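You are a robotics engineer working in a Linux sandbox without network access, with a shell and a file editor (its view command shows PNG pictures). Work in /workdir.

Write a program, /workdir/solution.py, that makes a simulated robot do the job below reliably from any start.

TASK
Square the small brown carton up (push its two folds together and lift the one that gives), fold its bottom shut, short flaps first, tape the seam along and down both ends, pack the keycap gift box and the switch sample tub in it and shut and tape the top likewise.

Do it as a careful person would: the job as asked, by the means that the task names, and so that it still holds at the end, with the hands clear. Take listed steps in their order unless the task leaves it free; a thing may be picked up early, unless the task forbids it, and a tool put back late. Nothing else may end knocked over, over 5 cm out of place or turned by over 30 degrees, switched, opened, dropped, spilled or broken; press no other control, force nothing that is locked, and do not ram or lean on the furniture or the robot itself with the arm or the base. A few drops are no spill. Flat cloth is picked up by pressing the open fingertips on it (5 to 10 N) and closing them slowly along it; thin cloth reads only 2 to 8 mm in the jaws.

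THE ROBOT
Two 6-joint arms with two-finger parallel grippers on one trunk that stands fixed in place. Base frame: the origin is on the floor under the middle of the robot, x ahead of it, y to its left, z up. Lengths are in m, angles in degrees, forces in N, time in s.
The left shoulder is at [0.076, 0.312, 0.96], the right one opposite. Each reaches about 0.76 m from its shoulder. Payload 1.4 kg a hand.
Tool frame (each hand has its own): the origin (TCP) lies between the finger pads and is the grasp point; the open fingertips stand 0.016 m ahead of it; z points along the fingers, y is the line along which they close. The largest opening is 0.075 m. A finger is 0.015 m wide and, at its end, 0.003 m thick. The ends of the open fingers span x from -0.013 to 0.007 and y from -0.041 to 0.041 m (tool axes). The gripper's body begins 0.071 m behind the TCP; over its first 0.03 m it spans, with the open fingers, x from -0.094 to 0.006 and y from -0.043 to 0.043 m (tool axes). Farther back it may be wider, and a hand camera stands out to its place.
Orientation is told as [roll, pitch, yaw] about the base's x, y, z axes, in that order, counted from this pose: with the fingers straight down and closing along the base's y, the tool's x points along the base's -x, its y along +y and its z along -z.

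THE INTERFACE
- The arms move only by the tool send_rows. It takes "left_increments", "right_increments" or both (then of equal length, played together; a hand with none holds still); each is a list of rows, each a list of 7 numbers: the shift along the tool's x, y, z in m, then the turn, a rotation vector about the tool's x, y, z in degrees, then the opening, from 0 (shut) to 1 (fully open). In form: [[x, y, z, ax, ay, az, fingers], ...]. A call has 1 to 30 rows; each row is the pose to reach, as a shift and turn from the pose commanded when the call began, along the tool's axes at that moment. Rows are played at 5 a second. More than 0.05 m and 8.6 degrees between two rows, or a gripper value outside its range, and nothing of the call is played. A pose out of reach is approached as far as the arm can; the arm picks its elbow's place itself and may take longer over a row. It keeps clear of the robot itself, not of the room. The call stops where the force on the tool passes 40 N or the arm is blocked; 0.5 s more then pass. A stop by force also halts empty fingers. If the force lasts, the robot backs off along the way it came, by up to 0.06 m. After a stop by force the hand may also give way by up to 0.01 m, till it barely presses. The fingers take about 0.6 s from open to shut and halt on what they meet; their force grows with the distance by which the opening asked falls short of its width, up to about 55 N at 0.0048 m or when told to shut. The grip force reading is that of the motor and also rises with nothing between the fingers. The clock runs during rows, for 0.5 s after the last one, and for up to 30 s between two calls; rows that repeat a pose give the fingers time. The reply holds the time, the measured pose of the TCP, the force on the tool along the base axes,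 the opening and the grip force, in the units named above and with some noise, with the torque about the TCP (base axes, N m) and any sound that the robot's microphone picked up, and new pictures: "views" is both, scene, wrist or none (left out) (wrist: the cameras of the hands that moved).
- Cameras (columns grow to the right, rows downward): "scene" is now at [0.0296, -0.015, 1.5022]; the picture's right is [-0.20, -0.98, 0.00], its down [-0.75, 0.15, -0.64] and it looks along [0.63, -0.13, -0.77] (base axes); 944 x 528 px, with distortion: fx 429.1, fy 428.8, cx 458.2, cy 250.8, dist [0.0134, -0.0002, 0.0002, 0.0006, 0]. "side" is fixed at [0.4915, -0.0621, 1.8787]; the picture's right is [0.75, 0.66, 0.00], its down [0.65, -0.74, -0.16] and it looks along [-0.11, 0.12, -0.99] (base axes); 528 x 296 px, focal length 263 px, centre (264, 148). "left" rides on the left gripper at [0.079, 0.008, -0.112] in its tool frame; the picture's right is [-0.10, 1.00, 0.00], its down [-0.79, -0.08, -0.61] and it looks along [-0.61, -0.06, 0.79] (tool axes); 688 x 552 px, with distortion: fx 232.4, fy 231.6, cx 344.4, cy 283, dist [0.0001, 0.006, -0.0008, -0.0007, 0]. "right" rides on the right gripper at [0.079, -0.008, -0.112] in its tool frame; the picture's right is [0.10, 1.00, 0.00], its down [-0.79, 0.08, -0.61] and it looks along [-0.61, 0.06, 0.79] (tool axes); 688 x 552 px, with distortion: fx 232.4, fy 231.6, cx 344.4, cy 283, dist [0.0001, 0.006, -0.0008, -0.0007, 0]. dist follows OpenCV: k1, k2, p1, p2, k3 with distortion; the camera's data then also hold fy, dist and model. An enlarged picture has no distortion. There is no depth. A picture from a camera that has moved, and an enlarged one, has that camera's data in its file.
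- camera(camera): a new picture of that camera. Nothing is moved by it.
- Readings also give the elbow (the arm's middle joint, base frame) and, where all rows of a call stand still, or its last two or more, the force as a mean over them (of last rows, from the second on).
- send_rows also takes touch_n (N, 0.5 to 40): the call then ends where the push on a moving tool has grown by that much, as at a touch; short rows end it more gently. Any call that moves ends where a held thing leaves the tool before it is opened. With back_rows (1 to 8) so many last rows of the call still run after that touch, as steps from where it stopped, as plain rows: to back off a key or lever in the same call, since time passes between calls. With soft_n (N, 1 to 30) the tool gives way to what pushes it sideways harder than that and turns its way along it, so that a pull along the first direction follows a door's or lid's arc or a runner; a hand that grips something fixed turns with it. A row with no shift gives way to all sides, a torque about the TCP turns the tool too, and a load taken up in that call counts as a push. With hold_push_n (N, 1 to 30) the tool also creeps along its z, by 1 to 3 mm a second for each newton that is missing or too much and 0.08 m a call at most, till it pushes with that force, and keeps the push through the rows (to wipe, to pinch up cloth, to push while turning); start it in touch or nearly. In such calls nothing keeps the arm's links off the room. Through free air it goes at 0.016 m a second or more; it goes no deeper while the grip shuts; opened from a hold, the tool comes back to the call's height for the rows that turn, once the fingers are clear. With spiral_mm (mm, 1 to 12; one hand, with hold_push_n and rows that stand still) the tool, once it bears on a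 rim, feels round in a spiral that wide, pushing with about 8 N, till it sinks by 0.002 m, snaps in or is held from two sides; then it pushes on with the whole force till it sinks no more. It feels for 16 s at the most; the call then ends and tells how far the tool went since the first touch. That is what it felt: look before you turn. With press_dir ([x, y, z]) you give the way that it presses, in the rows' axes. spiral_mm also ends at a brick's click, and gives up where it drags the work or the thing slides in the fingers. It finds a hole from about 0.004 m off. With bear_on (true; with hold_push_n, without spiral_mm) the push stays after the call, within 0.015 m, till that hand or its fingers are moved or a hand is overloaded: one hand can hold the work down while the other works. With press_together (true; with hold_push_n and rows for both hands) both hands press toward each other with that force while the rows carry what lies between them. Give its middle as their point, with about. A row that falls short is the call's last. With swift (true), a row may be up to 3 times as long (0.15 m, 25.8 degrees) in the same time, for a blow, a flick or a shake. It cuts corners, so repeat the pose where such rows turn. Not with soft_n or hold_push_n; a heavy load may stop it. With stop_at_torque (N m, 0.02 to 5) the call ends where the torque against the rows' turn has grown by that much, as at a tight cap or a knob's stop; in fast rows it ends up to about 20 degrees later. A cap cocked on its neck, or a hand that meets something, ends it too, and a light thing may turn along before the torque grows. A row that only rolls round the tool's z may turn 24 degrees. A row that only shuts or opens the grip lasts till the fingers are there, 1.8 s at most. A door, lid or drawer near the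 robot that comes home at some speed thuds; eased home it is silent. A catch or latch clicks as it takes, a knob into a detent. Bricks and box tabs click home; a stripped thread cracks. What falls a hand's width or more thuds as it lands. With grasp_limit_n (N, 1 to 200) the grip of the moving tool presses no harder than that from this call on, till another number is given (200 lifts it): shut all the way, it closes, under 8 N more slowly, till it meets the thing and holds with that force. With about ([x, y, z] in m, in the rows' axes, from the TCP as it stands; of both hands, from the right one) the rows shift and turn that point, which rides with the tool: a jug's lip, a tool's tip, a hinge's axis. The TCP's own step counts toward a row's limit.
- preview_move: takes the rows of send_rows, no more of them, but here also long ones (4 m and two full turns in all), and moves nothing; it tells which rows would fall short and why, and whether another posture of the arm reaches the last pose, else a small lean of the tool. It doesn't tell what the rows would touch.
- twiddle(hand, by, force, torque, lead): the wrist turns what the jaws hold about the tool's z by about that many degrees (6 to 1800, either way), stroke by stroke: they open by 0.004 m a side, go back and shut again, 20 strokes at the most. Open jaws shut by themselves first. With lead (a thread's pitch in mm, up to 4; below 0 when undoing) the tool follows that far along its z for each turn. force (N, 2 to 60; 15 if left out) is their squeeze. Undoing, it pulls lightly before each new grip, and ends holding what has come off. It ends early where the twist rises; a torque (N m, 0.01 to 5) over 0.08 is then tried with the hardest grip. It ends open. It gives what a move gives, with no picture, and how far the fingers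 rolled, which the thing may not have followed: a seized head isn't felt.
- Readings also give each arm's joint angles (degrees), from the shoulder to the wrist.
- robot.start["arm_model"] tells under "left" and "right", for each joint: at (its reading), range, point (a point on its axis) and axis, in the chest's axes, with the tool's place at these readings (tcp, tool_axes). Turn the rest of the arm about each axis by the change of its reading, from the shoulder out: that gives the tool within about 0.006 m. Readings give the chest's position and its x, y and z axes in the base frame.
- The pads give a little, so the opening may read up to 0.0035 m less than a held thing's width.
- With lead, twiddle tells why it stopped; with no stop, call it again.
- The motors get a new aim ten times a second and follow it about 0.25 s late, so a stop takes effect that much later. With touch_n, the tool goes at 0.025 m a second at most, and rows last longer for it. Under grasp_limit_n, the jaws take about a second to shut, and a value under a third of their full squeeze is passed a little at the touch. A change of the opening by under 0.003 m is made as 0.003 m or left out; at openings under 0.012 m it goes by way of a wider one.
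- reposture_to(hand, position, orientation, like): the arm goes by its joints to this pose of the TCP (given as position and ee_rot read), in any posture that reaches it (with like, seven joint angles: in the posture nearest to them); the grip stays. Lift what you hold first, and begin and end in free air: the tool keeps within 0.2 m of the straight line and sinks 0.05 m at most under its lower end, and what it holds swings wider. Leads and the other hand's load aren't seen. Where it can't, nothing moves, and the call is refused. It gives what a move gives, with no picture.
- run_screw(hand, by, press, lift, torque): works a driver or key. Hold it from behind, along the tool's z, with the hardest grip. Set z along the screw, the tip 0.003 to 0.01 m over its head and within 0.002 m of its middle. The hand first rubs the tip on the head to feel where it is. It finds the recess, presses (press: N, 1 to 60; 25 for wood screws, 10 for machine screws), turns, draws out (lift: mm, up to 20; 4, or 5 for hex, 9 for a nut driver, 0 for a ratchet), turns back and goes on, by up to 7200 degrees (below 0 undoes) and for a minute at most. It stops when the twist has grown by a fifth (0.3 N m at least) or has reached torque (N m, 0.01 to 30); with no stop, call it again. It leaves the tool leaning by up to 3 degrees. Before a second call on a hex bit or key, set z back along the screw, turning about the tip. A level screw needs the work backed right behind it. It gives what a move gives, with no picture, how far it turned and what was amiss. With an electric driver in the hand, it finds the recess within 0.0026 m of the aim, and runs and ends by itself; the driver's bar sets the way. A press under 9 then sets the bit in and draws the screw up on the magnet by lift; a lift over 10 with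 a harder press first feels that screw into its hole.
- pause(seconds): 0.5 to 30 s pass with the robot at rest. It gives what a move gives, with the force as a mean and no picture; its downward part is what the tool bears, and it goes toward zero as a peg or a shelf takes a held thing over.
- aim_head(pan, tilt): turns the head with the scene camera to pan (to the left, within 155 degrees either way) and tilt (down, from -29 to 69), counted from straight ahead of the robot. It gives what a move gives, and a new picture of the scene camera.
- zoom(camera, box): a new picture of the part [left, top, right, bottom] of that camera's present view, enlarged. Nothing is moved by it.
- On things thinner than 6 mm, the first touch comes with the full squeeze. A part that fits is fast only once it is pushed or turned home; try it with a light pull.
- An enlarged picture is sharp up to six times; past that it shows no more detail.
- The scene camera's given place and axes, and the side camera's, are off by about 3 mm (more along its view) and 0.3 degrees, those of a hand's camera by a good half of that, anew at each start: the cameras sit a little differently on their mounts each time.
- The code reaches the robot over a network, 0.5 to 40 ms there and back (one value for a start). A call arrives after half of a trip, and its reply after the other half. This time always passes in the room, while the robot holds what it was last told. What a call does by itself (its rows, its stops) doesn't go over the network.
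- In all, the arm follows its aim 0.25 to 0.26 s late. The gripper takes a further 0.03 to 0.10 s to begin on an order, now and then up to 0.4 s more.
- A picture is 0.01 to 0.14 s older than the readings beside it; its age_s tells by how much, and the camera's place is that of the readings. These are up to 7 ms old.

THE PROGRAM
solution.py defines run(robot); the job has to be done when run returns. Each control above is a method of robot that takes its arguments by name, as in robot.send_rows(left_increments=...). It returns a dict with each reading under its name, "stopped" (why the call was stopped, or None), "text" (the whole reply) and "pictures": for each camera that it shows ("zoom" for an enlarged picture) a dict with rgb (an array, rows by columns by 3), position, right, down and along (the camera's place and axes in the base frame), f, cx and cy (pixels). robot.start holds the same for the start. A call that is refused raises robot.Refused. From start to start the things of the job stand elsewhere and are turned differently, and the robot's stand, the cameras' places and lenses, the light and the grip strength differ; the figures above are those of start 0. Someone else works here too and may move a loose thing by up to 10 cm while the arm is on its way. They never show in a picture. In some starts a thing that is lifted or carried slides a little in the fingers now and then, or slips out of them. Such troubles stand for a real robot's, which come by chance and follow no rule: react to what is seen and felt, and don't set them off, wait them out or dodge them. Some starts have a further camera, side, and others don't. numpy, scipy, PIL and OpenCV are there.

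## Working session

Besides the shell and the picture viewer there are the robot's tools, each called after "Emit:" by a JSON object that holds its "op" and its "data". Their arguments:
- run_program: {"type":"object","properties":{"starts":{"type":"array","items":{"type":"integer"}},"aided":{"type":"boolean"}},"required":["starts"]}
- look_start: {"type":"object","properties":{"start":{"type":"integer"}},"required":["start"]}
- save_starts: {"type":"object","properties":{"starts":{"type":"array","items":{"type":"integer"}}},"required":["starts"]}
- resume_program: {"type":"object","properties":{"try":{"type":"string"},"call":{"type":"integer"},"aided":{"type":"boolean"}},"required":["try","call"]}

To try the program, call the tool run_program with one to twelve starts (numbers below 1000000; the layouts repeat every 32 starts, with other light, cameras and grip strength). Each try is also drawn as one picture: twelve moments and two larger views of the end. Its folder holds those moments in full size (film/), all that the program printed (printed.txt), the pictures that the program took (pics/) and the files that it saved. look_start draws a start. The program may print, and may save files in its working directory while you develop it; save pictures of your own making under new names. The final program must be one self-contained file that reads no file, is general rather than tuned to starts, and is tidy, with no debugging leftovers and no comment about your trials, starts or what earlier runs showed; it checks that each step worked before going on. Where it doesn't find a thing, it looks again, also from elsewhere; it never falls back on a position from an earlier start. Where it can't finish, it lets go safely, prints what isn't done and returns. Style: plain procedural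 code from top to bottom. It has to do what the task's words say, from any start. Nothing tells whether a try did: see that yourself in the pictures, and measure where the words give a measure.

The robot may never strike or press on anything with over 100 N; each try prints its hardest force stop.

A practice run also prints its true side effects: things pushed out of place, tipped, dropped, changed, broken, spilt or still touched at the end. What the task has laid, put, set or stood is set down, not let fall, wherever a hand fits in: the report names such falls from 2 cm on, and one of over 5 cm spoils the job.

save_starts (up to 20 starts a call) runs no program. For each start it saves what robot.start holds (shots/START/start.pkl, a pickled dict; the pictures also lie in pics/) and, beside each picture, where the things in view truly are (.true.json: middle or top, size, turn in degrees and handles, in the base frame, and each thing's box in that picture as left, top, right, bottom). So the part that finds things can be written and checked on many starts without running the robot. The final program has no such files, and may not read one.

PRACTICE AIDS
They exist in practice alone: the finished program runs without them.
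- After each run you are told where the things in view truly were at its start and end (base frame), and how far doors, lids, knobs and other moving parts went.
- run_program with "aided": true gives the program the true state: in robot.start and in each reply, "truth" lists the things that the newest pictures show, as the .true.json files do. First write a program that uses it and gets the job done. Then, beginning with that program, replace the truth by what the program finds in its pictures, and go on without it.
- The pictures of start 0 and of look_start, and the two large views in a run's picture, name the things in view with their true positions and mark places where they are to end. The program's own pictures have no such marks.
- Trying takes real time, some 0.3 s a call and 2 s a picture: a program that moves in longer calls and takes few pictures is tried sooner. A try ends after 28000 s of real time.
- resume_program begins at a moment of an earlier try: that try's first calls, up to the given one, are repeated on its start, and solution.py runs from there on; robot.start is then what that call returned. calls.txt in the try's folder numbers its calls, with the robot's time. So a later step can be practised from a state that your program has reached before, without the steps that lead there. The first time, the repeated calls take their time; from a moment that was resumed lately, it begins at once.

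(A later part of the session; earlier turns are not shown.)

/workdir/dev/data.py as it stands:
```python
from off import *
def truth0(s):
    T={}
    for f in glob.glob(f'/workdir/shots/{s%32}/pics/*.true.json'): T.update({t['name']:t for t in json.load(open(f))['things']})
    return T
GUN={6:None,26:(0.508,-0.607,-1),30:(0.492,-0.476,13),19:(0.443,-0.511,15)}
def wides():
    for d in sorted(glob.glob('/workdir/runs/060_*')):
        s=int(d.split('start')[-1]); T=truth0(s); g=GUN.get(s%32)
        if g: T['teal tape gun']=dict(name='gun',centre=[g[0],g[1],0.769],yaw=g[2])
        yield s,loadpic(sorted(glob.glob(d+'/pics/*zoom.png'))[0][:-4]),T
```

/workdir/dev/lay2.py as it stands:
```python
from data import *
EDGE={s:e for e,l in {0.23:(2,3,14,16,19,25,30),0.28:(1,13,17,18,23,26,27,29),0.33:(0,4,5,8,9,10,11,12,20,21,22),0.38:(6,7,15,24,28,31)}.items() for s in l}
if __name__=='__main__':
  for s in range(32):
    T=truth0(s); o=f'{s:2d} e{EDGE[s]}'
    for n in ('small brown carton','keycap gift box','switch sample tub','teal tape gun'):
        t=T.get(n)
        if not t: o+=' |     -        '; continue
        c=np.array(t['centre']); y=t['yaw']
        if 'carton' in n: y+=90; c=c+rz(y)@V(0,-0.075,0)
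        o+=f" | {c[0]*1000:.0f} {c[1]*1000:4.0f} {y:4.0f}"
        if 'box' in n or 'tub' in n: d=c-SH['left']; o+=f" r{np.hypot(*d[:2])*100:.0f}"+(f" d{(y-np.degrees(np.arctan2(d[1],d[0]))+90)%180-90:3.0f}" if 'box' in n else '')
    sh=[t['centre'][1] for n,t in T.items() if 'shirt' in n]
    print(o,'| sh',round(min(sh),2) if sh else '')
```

```bash
cd /workdir; cat src/d_tape.py src/e_run.py; cat dev/shim.py
```

```text
# ---------------------------------------------------------------- the tape gun

# The grip for taping, in the gun's axes: the hand's camera is toward the roller.
GUN_GRIP, GUN_HAND = vec(-0.045, -0.0175, 0), rpy(0, -20, 0) @ rz(180)
GUN_WEIGHT, GUN_BALANCE = 3.6, vec(0.035, -0.003, 0)


def gun_pose(roller, G, force=0 * UP, weight=GUN_WEIGHT):
    """The right hand's pose that has the roller here, pushing with this force; G has the gun's axes."""
    return loaded('right', (roller + G @ (GUN_GRIP - ROLLER), G @ GUN_HAND, 0),
                  (weight * UP, roller + G @ (GUN_BALANCE - ROLLER)), (force, roller))


def on_gun(gun, point):
    return at(gun, TABLE + SIZE['gun'][2] / 2) + rz(gun.yaw) @ point


def steering_grip(gun):
    return on_gun(gun, vec(-0.07, -0.0175, -0.003)), rpy(0, -28, gun.yaw), 0.6


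def taping_grip(gun):
    return on_gun(gun, GUN_GRIP), rz(gun.yaw) @ GUN_HAND, 0.6


def grip_gun(grip_of):
    """Takes hold of the lying gun's handle, after a last look from just above it."""
    for _ in range(4):
        gun = S.things['gun']
        travel('right', shifted(grip_of(gun), 0.06 * UP))
        S.things['gun'] = sighting('gun', 'right') or sighting('gun') or gun
        if apart(S.things['gun'], gun) < 0.012:
            break
    gun = S.things['gun']
    move({'right': [shifted(grip_of(gun), 0.04 * UP), grip_of(gun)]}, step=0.015)
    shut_on('right', 'the tape gun', 200, 0.014, 0.026)
    return gun


def leave_gun():
    release('right', 0.6)
    move({'right': [shifted(aim_of('right'), back=0.07)]})


def steer_gun(gun, goal):
    """Slides the gun, held by its handle, over the table."""
    rolls = [on_gun(thing, ROLL) for thing in (gun, goal)]
    way = []
    for k in np.linspace(0, 1, 12):
        yaw = gun.yaw + k * (goal.yaw - gun.yaw)
        x, y, _ = rolls[0] + k * (rolls[1] - rolls[0]) - rz(yaw) @ ROLL
        way.append(shifted(steering_grip(changed(gun, x=x, y=y, yaw=yaw)), 0.003 * UP * (k < 1), opening=0))
    move({'right': way})
    S.things['gun'] = goal
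    leave_gun()
    stand_by('right')
    gun = find('gun')
    check(apart(gun, goal) < 0.025 and abs(gun.yaw - goal.yaw) < 12, 'the tape gun did not come along')


def ready_gun():
    """Turns the gun on the table so that the hand can take it the way it is used."""
    find('gun')
    gun = grip_gun(steering_grip)
    S.gun_home = S.gun_home or gun
    roll = vec(min(0.5, S.edge + 0.19), on_gun(gun, ROLL)[1], 0)

    def turned(yaw):
        x, y, _ = roll - rz(yaw) @ ROLL
        return changed(gun, x=x, y=y, yaw=yaw)

    def worth(goal):
        return min(12, margin('right', steering_grip(goal), taping_grip(goal), shifted(taping_grip(goal), 0.09 * UP))) - 0.01 * goal.yaw

    steer_gun(gun, max(map(turned, range(30, 100, 5)), key=worth))


def take_gun():
    gun = grip_gun(taping_grip)
    body = [(ROLLER + z * UP, 0.013) for z in (-0.018, 0.018)] + [(ROLL + 0.03 * heading(a), 0.027) for a in range(0, 360, 60)]
    body += [(vec(x, -0.0175, 0), 0.015) for x in (-0.14, -0.1)]
    take_along('right', 'gun', [np.r_[on_gun(gun, point), radius] for point, radius in body])
    move({'right': [gun_pose(on_gun(gun, ROLLER) + 0.08 * UP, rz(gun.yaw))]}, step=0.015)


def lay_gun_down():
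    gun = S.things['gun']
    roller, G = on_gun(gun, ROLLER), rz(gun.yaw)
    travel('right', gun_pose(roller + 0.08 * UP, G), but=['gun'])
    move({'right': [gun_pose(roller + 0.012 * UP, G)]}, step=0.015)
    move({'right': [gun_pose(roller, G, weight=0)]}, step=0.004)
    leave_gun()


def put_gun_back():
    find('gun')
    steer_gun(grip_gun(steering_grip), S.gun_home)


def tape_seam(carton):
    """Rolls the tape up the right end, along the seam and down the left end, and cuts it there."""
    Q, top = rz(carton.yaw + 90), at(carton, hinge(carton, 'far')[0][2] + 0.002)
    end, bias = 0.1255, np.zeros(3)

    def pose(x, z, tilt, force=(0, 0)):
        G = Q @ ry(tilt) @ np.array([[0, -1, 0], [0, 0, 1], [-1, 0, 0]])
        return gun_pose(top + Q @ (vec(x, 0, z) + bias), G, Q @ vec(force[0], 0, force[1]))

    def roll_to(x, z, tilt, force=(0, 0), tries=1, near=0.005):
        """Brings the roller to x along the seam and z above the top; what it trails is made up for."""
        free = vec(force[0] == 0, 1, force[1] == 0)
        for _ in range(tries):
            move({'right': [pose(x, z, tilt, force)]}, step=0.006, turn=3)
            p, R = tool('right')
            miss = free * (vec(x, 0, z) - Q.T @ (p + R @ GUN_HAND.T @ (ROLLER - GUN_GRIP) - top))
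            bias[:] = np.clip(bias + 0.6 * miss, -0.03, 0.03) * (0.5 + 0.5 * free)
            if abs(miss).max() < near:
                break

    def tape_came(where):
        check('rip' in S.heard, f'no tape was laid {where}')
        S.heard = ''

    travel('right', pose(-end - 0.012, 0.03, 8), but=['gun'])
    roll_to(-end - 0.012, 0.02, 5)
    roll_to(-end - 0.012, -0.055, 2, tries=2)
    S.heard = ''
    roll_to(-end, -0.055, 0, (5, 0))
    roll_to(-end, -0.02, 0, (5, 0))
    roll_to(-end, -0.012, 0, (1.2, 0))
    tape_came('on the first end')
    roll_to(-end, 0.014, 0, (0.6, 0), tries=4)
    roll_to(-0.1, 0.012, 0, (0, -0.7), tries=3, near=0.008)
    for x in (-0.085, -0.04, 0):
        roll_to(x, 0.012, 0, (0, -6))
    tape_came('on the seam')
    move({'left': [astride_seam(carton, 0.5, 0.012), shifted(astride_seam(carton, 0.3, 0.03), 0.03 * Q[:, 0])]}, step=0.01)
    travel('left', beside_seam(carton, 0.025), but=['gun'])
    move({'left': [beside_seam(carton, 0, 14)]}, step=0.008)
    for x, tilt in ((0.04, 15), (0.07, 35), (0.09, 48)):
        roll_to(x, 0.012, tilt, (0, -6))
    roll_to(0.106, 0.012, 50, (0, -6), tries=2, near=0.004)
    roll_to(0.108, 0.012, 50, (0, -2))
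    tape_came("on the seam's second half")
    roll_to(end, 0, 50, (-0.5, -0.5))
    roll_to(end, -0.008, 50, (-1.5, 0), tries=2, near=0.004)
    for z, tilt in ((-0.008, 50), (-0.03, 50), (-0.048, 47)):
        roll_to(end, z, tilt, (-5, 0))
    laid = 'rip' in S.heard
    for tilt in (41, 35, 29, 22):
        roll_to(end, -0.058, tilt, (-5, 0))
        if 'snap' in S.heard:
            break
    roll_to(end + 0.015, -0.058, tilt)
    move({'right': [pose(end + 0.018, -0.04, 40), pose(end + 0.018, 0.05, 35)]}, step=0.015)
    move({'left': [beside_seam(carton, 0.05)]}, step=0.01)
    check(laid, 'no tape was laid on the second end')
    check('snap' in S.heard, 'the tape was not cut')


def shut_and_tape():
    fold_long_flaps()
    take_gun()
    tape_seam(S.things['carton'])
    lay_gun_down()
    stand_by(*HANDS)
    carton = find('carton', far=(20, 95), near=(20, 95))
    check(min(carton.far, carton.near) > 80, 'the tape does not hold the flaps')


# ---------------------------------------------------------------- turning the carton over

def on_end(hand, pivot, yaw, gap, squeeze=0, weight=0):
    """Shut fingertips on an end wall, on the axis through the pivot."""
    lean, swing, turn = (-45, 15, -30) if hand == 'left' else (42, 30, 70)
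    inward = -SIDE[hand] * heading(yaw + 90)
    tip = pivot - (0.1135 + gap) * inward
    R = leaned(hand, tip, axes(rz(yaw) @ ry(-swing) @ rx(lean) @ -UP, -heading(yaw)) @ rz(turn), 8)
    return fingertips(hand, tip - 0.007 * np.sign(R[:, 0] @ inward) * R[:, 0], R, squeeze * inward + weight * UP)


def tip_over():
    """Lifts the carton between two fingertips, so that it swings round, and lays it down with its open end toward the robot."""
    carton = find('carton')
    goal = changed(carton, **work_place())
    if abs(carton.yaw - goal.yaw) > 12:
        slide_to(carton, changed(goal, y=-0.04))
        carton = find('carton')
    start = at(carton, TABLE + 0.104) - 0.025 * heading(carton.yaw)
    end = vec(max(0.45, S.edge + 0.085), -0.03, TABLE + 0.103)
    high = end + vec(-0.04, 0, 0.063)

    def carried(a, b, yaws, count):
        send({hand: [on_end(hand, a + k * (b - a), np.interp(k, [0, 1], yaws), gap, 5, 0.45) for k in np.arange(1, count + 1) / count]
              for hand in HANDS})

    for hand in HANDS:
        travel(hand, on_end(hand, start + 0.02 * UP, carton.yaw, 0.04))
    check_unmoved('carton')
    move({hand: [on_end(hand, start, carton.yaw, 0.012)] for hand in HANDS}, step=0.02)
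    gap = 0
    for _ in range(5):
        move({hand: [on_end(hand, start, carton.yaw, gap, 5)] for hand in HANDS}, step=0.005)
        slack = np.mean([(on_end(hand, start, carton.yaw, gap)[0] - tool(hand)[0]) @ heading(carton.yaw + 90) * SIDE[hand] for hand in HANDS])
        gap -= slack
        if slack < 0.002:
            break
    check(gap > -0.015, 'the fingertips do not meet the carton')
    carried(start, high, (carton.yaw, goal.yaw), 30)
    call('pause', seconds=3)
    carried(high, end, (goal.yaw, goal.yaw), 12)
    move({hand: [on_end(hand, end, goal.yaw, 0.012), on_end(hand, end + 0.03 * UP, goal.yaw, 0.05)] for hand in HANDS}, step=0.008)
    x, y, _ = end + 0.024 * heading(goal.yaw)
    S.things['carton'] = changed(goal, x=x, y=y, lying=True, sealed=True, shear=90, **dict.fromkeys(FLAPS, 0))
    stand_by(*HANDS)


# ---------------------------------------------------------------- packing

def pack(name, across, lean):
    """Lowers an item down the carton's middle and sets it on the floor, so far across."""
    drag_to(work_place())
    carton = find('carton', **dict.fromkeys(FLAPS, (-20, 20)))
    find(name)
    pick_up(name, (0, -4, 4), (0,) if name == 'tub' else (0, -4, 4))
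    floor = at(carton, TABLE + 2 * BOARD + SIZE[name][2] - 0.012)

    def plan(turn):
        R = turn_by(-lean * heading(carton.yaw + 90)) @ rpy(0, 0, carton.yaw + turn)
        way = [floor + z * UP + x * heading(carton.yaw) for x, z in ((0, 0.19), (0, 0.12), (0, 0.05), (across, 0.045), (across, 0.01), (across, 0.001))]
        return [(p, leaned('left', p + 0.016 * R[:, 2], R, 10), 0) for p in way]

    poses = max(plan(90), plan(-90), key=lambda poses: margin('left', *poses))
    travel('left', poses[0], but=[name])
    check_unmoved('carton')
    move({'left': poses[1:-1]}, step=0.012)
    move({'left': poses[-1:]}, step=0.004)
    check(jaws('left') > 0.045, f'the {name} has slipped out')
    release('left', 0.82)
    del S.things[name]
    move({'left': [shifted(pose, opening=0.82) for pose in poses[-3::-1]]}, step=0.015)
    stand_by('left')


def pack_gift_box():
    pack('gift box', 0.037, 5)


def pack_tub():
    pack('tub', -0.032, 0)
# ---------------------------------------------------------------- the job

STEPS = (('looking round', survey),
         ('making room', make_room),
         ('squaring the carton up', square_up),
         ('standing the carton bottom up', stand_up),
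         ("folding the bottom's short flaps", fold_short_flaps),
         ('turning the carton for taping', turn_for_taping),
         ('turning the tape gun', ready_gun),
         ('shutting and taping the bottom', shut_and_tape),
         ('tipping the carton over', tip_over),
         ('standing the carton upright', stand_up),
         ('packing the gift box', pack_gift_box),
         ('packing the tub', pack_tub),
         ("folding the top's short flaps", fold_short_flaps),
         ('turning the carton for taping', turn_for_taping),
         ('shutting and taping the top', shut_and_tape),
         ('putting the tape gun back', put_gun_back))


def let_go():
    """Sets down what the hands hold and takes them away."""
    for hand in HANDS:
        try:
            S.sent[hand] = reading(hand)
            if S.held[hand] and jaws(hand) > 0.001:
                if S.held[hand] == 'gun':
                    move({hand: [shifted(aim_of(hand), 0.08 * UP)]}, step=0.01)
                    lay_gun_down()
                else:
                    p, R, _ = aim_of(hand)
                    drop = min(p[2] + R[2] @ ball[:3] for ball in S.load[hand]) - TABLE
                    move({hand: [shifted(aim_of(hand), -max(drop, 0) * UP)]}, step=0.01)
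        except Trouble as trouble:
            print(f'While setting down: {trouble}.')
        try:
            if S.held[hand] or jaws(hand) > 0.001:
                release(hand, max(S.opening[hand], 0.82))
            move({hand: [shifted(aim_of(hand), 0.02 * UP, 0.05)]}, step=0.015)
            stand_by(hand)
        except Trouble as trouble:
            print(f'While taking the {hand} hand away: {trouble}.')


def attempt(words, step):
    for S.tries in range(3):
        try:
            step()
            return True
        except Trouble as trouble:
            print(f'While {words}: {trouble}.')
            let_go()
    return False


def begin(robot):
    S.robot, S.reply, S.heard, S.things, S.edge, S.gun_home = robot, robot.start, '', {}, 0.2, None
    S.error = {hand: np.zeros(14) for hand in HANDS}
    S.sent = {hand: reading(hand) for hand in HANDS}
    S.opening = {hand: min(1, jaws(hand) / 0.075) for hand in HANDS}
    S.held, S.load = dict.fromkeys(HANDS), {hand: [] for hand in HANDS}


def run(robot):
    begin(robot)
    for done, (words, step) in enumerate(STEPS):
        if not attempt(words, step):
            print('Not done: ' + ', '.join(words for words, _ in STEPS[done:]) + '.')
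            return
    print('The carton is packed and taped shut.')


# ======== DEV SHIM
import pickle, time, base64, traceback
np.set_printoptions(precision=4, suppress=True, linewidth=200)
D = SimpleNamespace(n=0, log=[], known={}, states={}, step=0, pics=0)
LONG = {'carton': 'small brown carton', 'gift box': 'keycap gift box', 'tub': 'switch sample tub', 'gun': 'teal tape gun'}
_call, _sighting, _solve = call, sighting, solve_error
def state():
    d = {k: v for k, v in vars(S).items() if k not in ('robot', 'reply', 'head')}
    if hasattr(S, 'head'): d['head'] = {**S.head, 'rgb': S.head['rgb'].shape}
    return pickle.dumps((d, D.step, D.known))
def call(control, **kw):
    D.states[D.n] = D.states.get(D.n) or state()
    t0 = time.time(); D.n += 1; r = _call(control, **kw)
    D.known.update({t['name']: {**t, 'n': D.n} for t in r.get('truth') or [] if 'shirt' not in t['name']})
    D.log.append((D.n, control, kw, {k: v for k, v in r.items() if k != 'pictures'}, time.time() - t0, [f.name for f in traceback.extract_stack()[-6:-1]]))
    odd = [l[:200] for l in r['text'].split('\n') if l.startswith(('stopped', 'the ', 'left hand', 'right hand')) and 'stops so far' not in l]
    if r.get('stopped') or odd: print(f'[{D.n}] >>', r.get('stopped'), odd)
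    return r
def status():
    return ' '.join(''.join(w[0] for w in n.replace('back', 'K').split()[3:]) + f"={t['now']:.0f}" for n, t in sorted(D.known.items(), key=lambda a: a[0].split()[::-1]) if 'moves' in t and abs(t['now']) > 1.5)
def true_of(name):
    t = D.known.get(LONG[name])
    if not t or t['n'] != D.n: return ''
    c, yaw = np.array(t['centre']), t['yaw']
    if name == 'carton':
        w = D.known.get('small brown carton left wall', {}).get('now', 2); yaw += 90; g = S.things['carton']
        if g.lying and not g.sealed: c = c - 0.075 * cos(w) * heading(yaw + 90)
        elif not g.lying:
            if g.sealed: yaw += 180
            c = c + 0.0768 * heading(yaw - (90 - w)) * (-1 if g.sealed else 1); yaw = wrap(yaw, 180)
    return f" T {c[0]*1000:.0f},{c[1]*1000:.0f},{c[2]*1000:.0f} y{yaw:.0f}" + (f" t{t['tilt']}" if t['tilt'] else '') + (' ' + status() if name == 'carton' else '')
_fit = fit
def fit(picture, name, guess, window, turn, spans={}):
    t = _fit(picture, name, guess, window, turn, spans); D.log.append((D.n, 'fit', name, guess, t, spans, picture['shown'].shape, cv2.imencode('.png', picture['shown'])[1], {k: picture[k] for k in ('position', 'right', 'down', 'along')}, S.edge))
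    if name in S.things or name != 'carton': tr = true_of(name)
    else: tr = ''
    print(f"[{D.n}] {'w ' if 'reading' in picture else ''}{name} {t.x*1000:.0f},{t.y*1000:.0f} y{t.yaw:.0f}", *(f'{k[0]}{getattr(t, k):.0f}' for k in spans), f"v{t.in_view:.2f} e{t.edges:.2f} c{t.colour:.2f}".replace('0.', '.') + tr)
    return t
def solve_error(hand, views, scene):
    m = _solve(hand, views, scene); print(hand, (S.error[hand] * np.repeat([1, 1000, 1], [6, 6, 2])).round(1), round(m, 2)); return m
def show(tag, *hands):
    f = lambda v, n=0: ','.join(f'{x:.{n}f}' for x in v)
    for h in hands: print(f"[{D.n}] {tag} {h[0]} tip={f(tip_of(h)*1000)} d={f((tool(h)[0]-aim_of(h)[0])*1000)} F={f(S.reply[h+'_wrist_force'])} o={jaws(h)*1000:.1f}")
def peek(tag='', cam='scene'):
    call('camera', camera=cam); print(f'[{D.n}] {tag}', true_of('carton'))
FIRST, LAST, RESUME, BODY, TRIES = 0, 99, None, None, 3
def run(robot):
    begin(robot); first = FIRST
    if RESUME:
        D.n, blob = RESUME; d, step, D.known = pickle.loads(base64.b64decode(blob)); vars(S).update(d); first = FIRST or step
        S.head = {**S.head, 'rgb': np.zeros(S.head['rgb'], np.uint8)}
    try:
        if BODY: S.tries = 0; BODY()
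        for D.step in range(first, min(LAST + 1, len(STEPS))):
            words, step = STEPS[D.step]; D.states[D.n] = state(); print(f"== {D.step} [{D.n}] t{S.reply['t']:.0f} {words}")
            if TRIES == 1: S.tries = 0; step()
            elif not attempt(words, step): print('GAVE UP'); break
        else: D.step += 1; print(f"== END [{D.n}] t{S.reply['t']:.0f}")
    except Exception as e:
        print('EXC', repr(e), [f'{f.name}:{f.lineno}' for f in traceback.extract_tb(e.__traceback__)][1:])
    finally:
        D.states[D.n] = state(); pickle.dump((D.log, D.states), open('log.pkl', 'wb'))
```

```bash
cd /workdir; ls dev; cat dev/kin.py; cat dev/b.py; cat dev/ed.py; cat dev/lg.py
```

```text
b.py
cal.py
cal2.py
crop.py
data.py
dry.py
dry1.py
e1.py
e10.py
e2.py
e3.py
e4.py
e5.py
e6.py
e7.py
e8.py
e9.py
ed.py
geo.py
go.sh
kin.py
lay.py
lay2.py
lg.py
lib0.py
mk.sh
mont.py
off.py
refit.py
res.py
s1.py
s2.py
s3.py
shim.py
st1.py
st2.py
st2old.py
st2x.py
st3.py
st4.py
st5.py
st6.py
t1.py
t2.py
t3.py
t4.py
vis.py
"""kin.py START...: kinematic run of src with stubbed vision; prints the least margin / clearances for each step"""
import sys,time,traceback
from b import source
from data import truth0
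from lay2 import EDGE
exec(compile(source(),'src','exec'))
NS=SimpleNamespace; R={}
CARTON={9:(.505,-.2,0),11:(.505,-.1,0),21:(.48,-.2,0)}
def layout(s):
    T=truth0(s); o={}; t=T.get('small brown carton')
    x,y,yaw=CARTON[s] if not t else (*(np.array(t['centre'])+rz(t['yaw']+90)@vec(0,-0.075,0))[:2],t['yaw']+90)
    o['carton']=NS(x=x,y=y,yaw=yaw,shear=2,lying=True,sealed=False,far=0,left=0,near=0,right=0)
    for n,l in (('gift box','keycap gift box'),('tub','switch sample tub'),('gun','teal tape gun')):
        t=T.get(l); o[n]=NS(x=t['centre'][0],y=t['centre'][1],yaw=t['yaw']) if t else NS(x=EDGE[s]+0.22,y=y-0.34,yaw=10)
    return o
def call(control,**k):
    if control=='send_rows':
        n=0
        for h in HANDS:
            rows=k.get(h+'_increments')
            if rows is None: continue
            a,A=np.zeros(3),np.eye(3); n=len(rows)
            for w in rows:
                b,B=np.array(w[:3]),turn_by(w[3:6]); assert np.linalg.norm(b-a)<0.05 and np.linalg.norm(turn_of(B@A.T))<8.6,'long row'; a,A=b,B
        R['t']+=0.2*n+0.5
    R['t']+=k.get('seconds',0); S.heard+='rip snap'
    return {'stopped':None,'text':''}
_send=send
def send(rows,**k):
    for i in range(0,len(next(iter(rows.values())))):
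        B={h:balls(h,rows[h][i] if h in rows else aim_of(h)) for h in HANDS}; who=[f.name for f in traceback.extract_stack() if f.filename=='src' and f.name not in('move','set_jaws')][-1]
        def note(key,v):
            if v<R['low'].get((key,who),9e9): R['low'][key,who]=v
        note('arms',gap_between(*B.values())*1000-20)
        for h in rows:
            note('reach'+h[0],margin(h,rows[h][i])-3); note('room'+h[0],min(gap_to_block(B[h],*b) for b in blocks(S.things)[1:])*1000-8)
            if who not in('pick_up','make_room','pack','release'):
                for n in S.things:
                    if n!='carton' and n!=S.held[h] and not(n=='gun' and 'gun' in who): note(n[:3]+h[0],gap_to_block(B[h],*block_of(n))*1000-8)
    _send(rows,**k)
reading=lambda h:S.sent[h]
jaws=lambda h:0.05
def shut_on(h,*a): set_jaws(h,0)
def sighting(name,hand=None,turn=0,**spans): return changed(S.things[name],in_view=1,**({'shear':30} if turn==4 else {}))
_check=check
def check(g,c): _check(g or 'fingertips do not' in c,c)
for s in map(int,sys.argv[1:]) if sys.argv[1:] else range(32):
    S.things,S.edge,S.gun_home,S.heard,S.tries=layout(s),EDGE[s]+0.005,None,'',0; S.error={h:np.zeros(14) for h in HANDS}; S.opening=dict.fromkeys(HANDS,1); S.held,S.load=dict.fromkeys(HANDS),{h:[] for h in HANDS}
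    S.sent={h:(vec(0.17,0.58*SIDE[h],1.03),rpy(0,-10,65*SIDE[h])) for h in HANDS}; R['t']=0; o=[]; t0=time.time()
    for i,(w,f) in enumerate(STEPS):
        if i==0: continue
        R['low']={}
        try: f()
        except Exception as e: o.append(f'\n    {i} FAIL {e} '+str([f'{x.name}' for x in traceback.extract_tb(e.__traceback__) if x.filename=='src'])); break
        finally: o+=[f'{i}:{k[0]}@{k[1]}={v:.0f}' for k,v in R['low'].items() if v<0 and k[1]!='travel']
    print(s,EDGE[s],f"t{R['t']:.0f}",*o,flush=True)
"""b.py [final] [FIRST=..] [LAST=..] [TRIES=1] [from RUN CALL] [extra.py]  -> solution.py"""
import sys,glob,pickle,base64,os
def rundir(n):
    d=sorted(glob.glob('/workdir/runs/*')); n=str(n).split('_')
    return [x for x in d if int(os.path.basename(x).split('_')[0])==int(n[0]) and (len(n)==1 or x.endswith('start'+n[1]))][0]
def source(): return '\n\n'.join(open(f).read() for f in sorted(glob.glob('/workdir/src/*.py')))
if __name__=='__main__':
    a=sys.argv[1:]; s=source()
    if 'final' not in a:
        s+=open('/workdir/dev/shim.py').read()
        for i,x in enumerate(a):
            if '=' in x: s+=x+'\n'
            if x.endswith('.py'): s+=open('/workdir/dev/'+x).read()
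            if x=='from':
                n=int(a[i+2]); s+=f"RESUME=({n},{base64.b64encode(pickle.load(open(rundir(a[i+1])+'/log.pkl','rb'))[1][n])!r})\n"
    compile(s,'solution.py','exec'); open('/workdir/solution.py','w').write(s)
"""helpers for editing src"""
def sub(f,a,b,n=1):
    p=f'/workdir/src/{f}'; import glob; p=glob.glob(p+'*')[0]; s=open(p).read(); assert s.count(a)>=1 and (n==0 or s.count(a)==n),(s.count(a),a); open(p,'w').write(s.replace(a,b))
def cut(f,a,b,new):
    import glob; p=glob.glob(f'/workdir/src/{f}*')[0]; s=open(p).read(); i=s.index(a); j=s.index(b,i+1) if b else len(s); open(p,'w').write(s[:i]+new+s[j:])
"""lg.py RUN from to: the log's calls"""
import sys,pickle,numpy as np
from b import rundir,source
exec(compile(source(),'src','exec'))
L,St=pickle.load(open(rundir(sys.argv[1])+'/log.pkl','rb')); f=lambda v,n=0:','.join(f'{x:.{n}f}' for x in v)
for l in L:
    if l[1]=='send_rows' and int(sys.argv[2])<=l[0]<=int(sys.argv[3]):
        vars(S).update(pickle.loads(St[l[0]-1])[0]); S.reply=l[3]; o=f"{l[0]} t{l[3]['t']:.0f} {[w for w in l[5] if w not in ('send','move','set_jaws')][-1]}"
        for h in HANDS:
            if h+'_increments' in l[2]: o+=f" | {h[0]} n{len(l[2][h+'_increments'])} tip {f(tip_of(h)*1000)} d {f((tool(h)[0]-aim_of(h)[0])*1000)} F {f(l[3][h+'_wrist_force'])} o{jaws(h)*1000:.1f}"
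        print(o,l[3].get('heard') or '')
```

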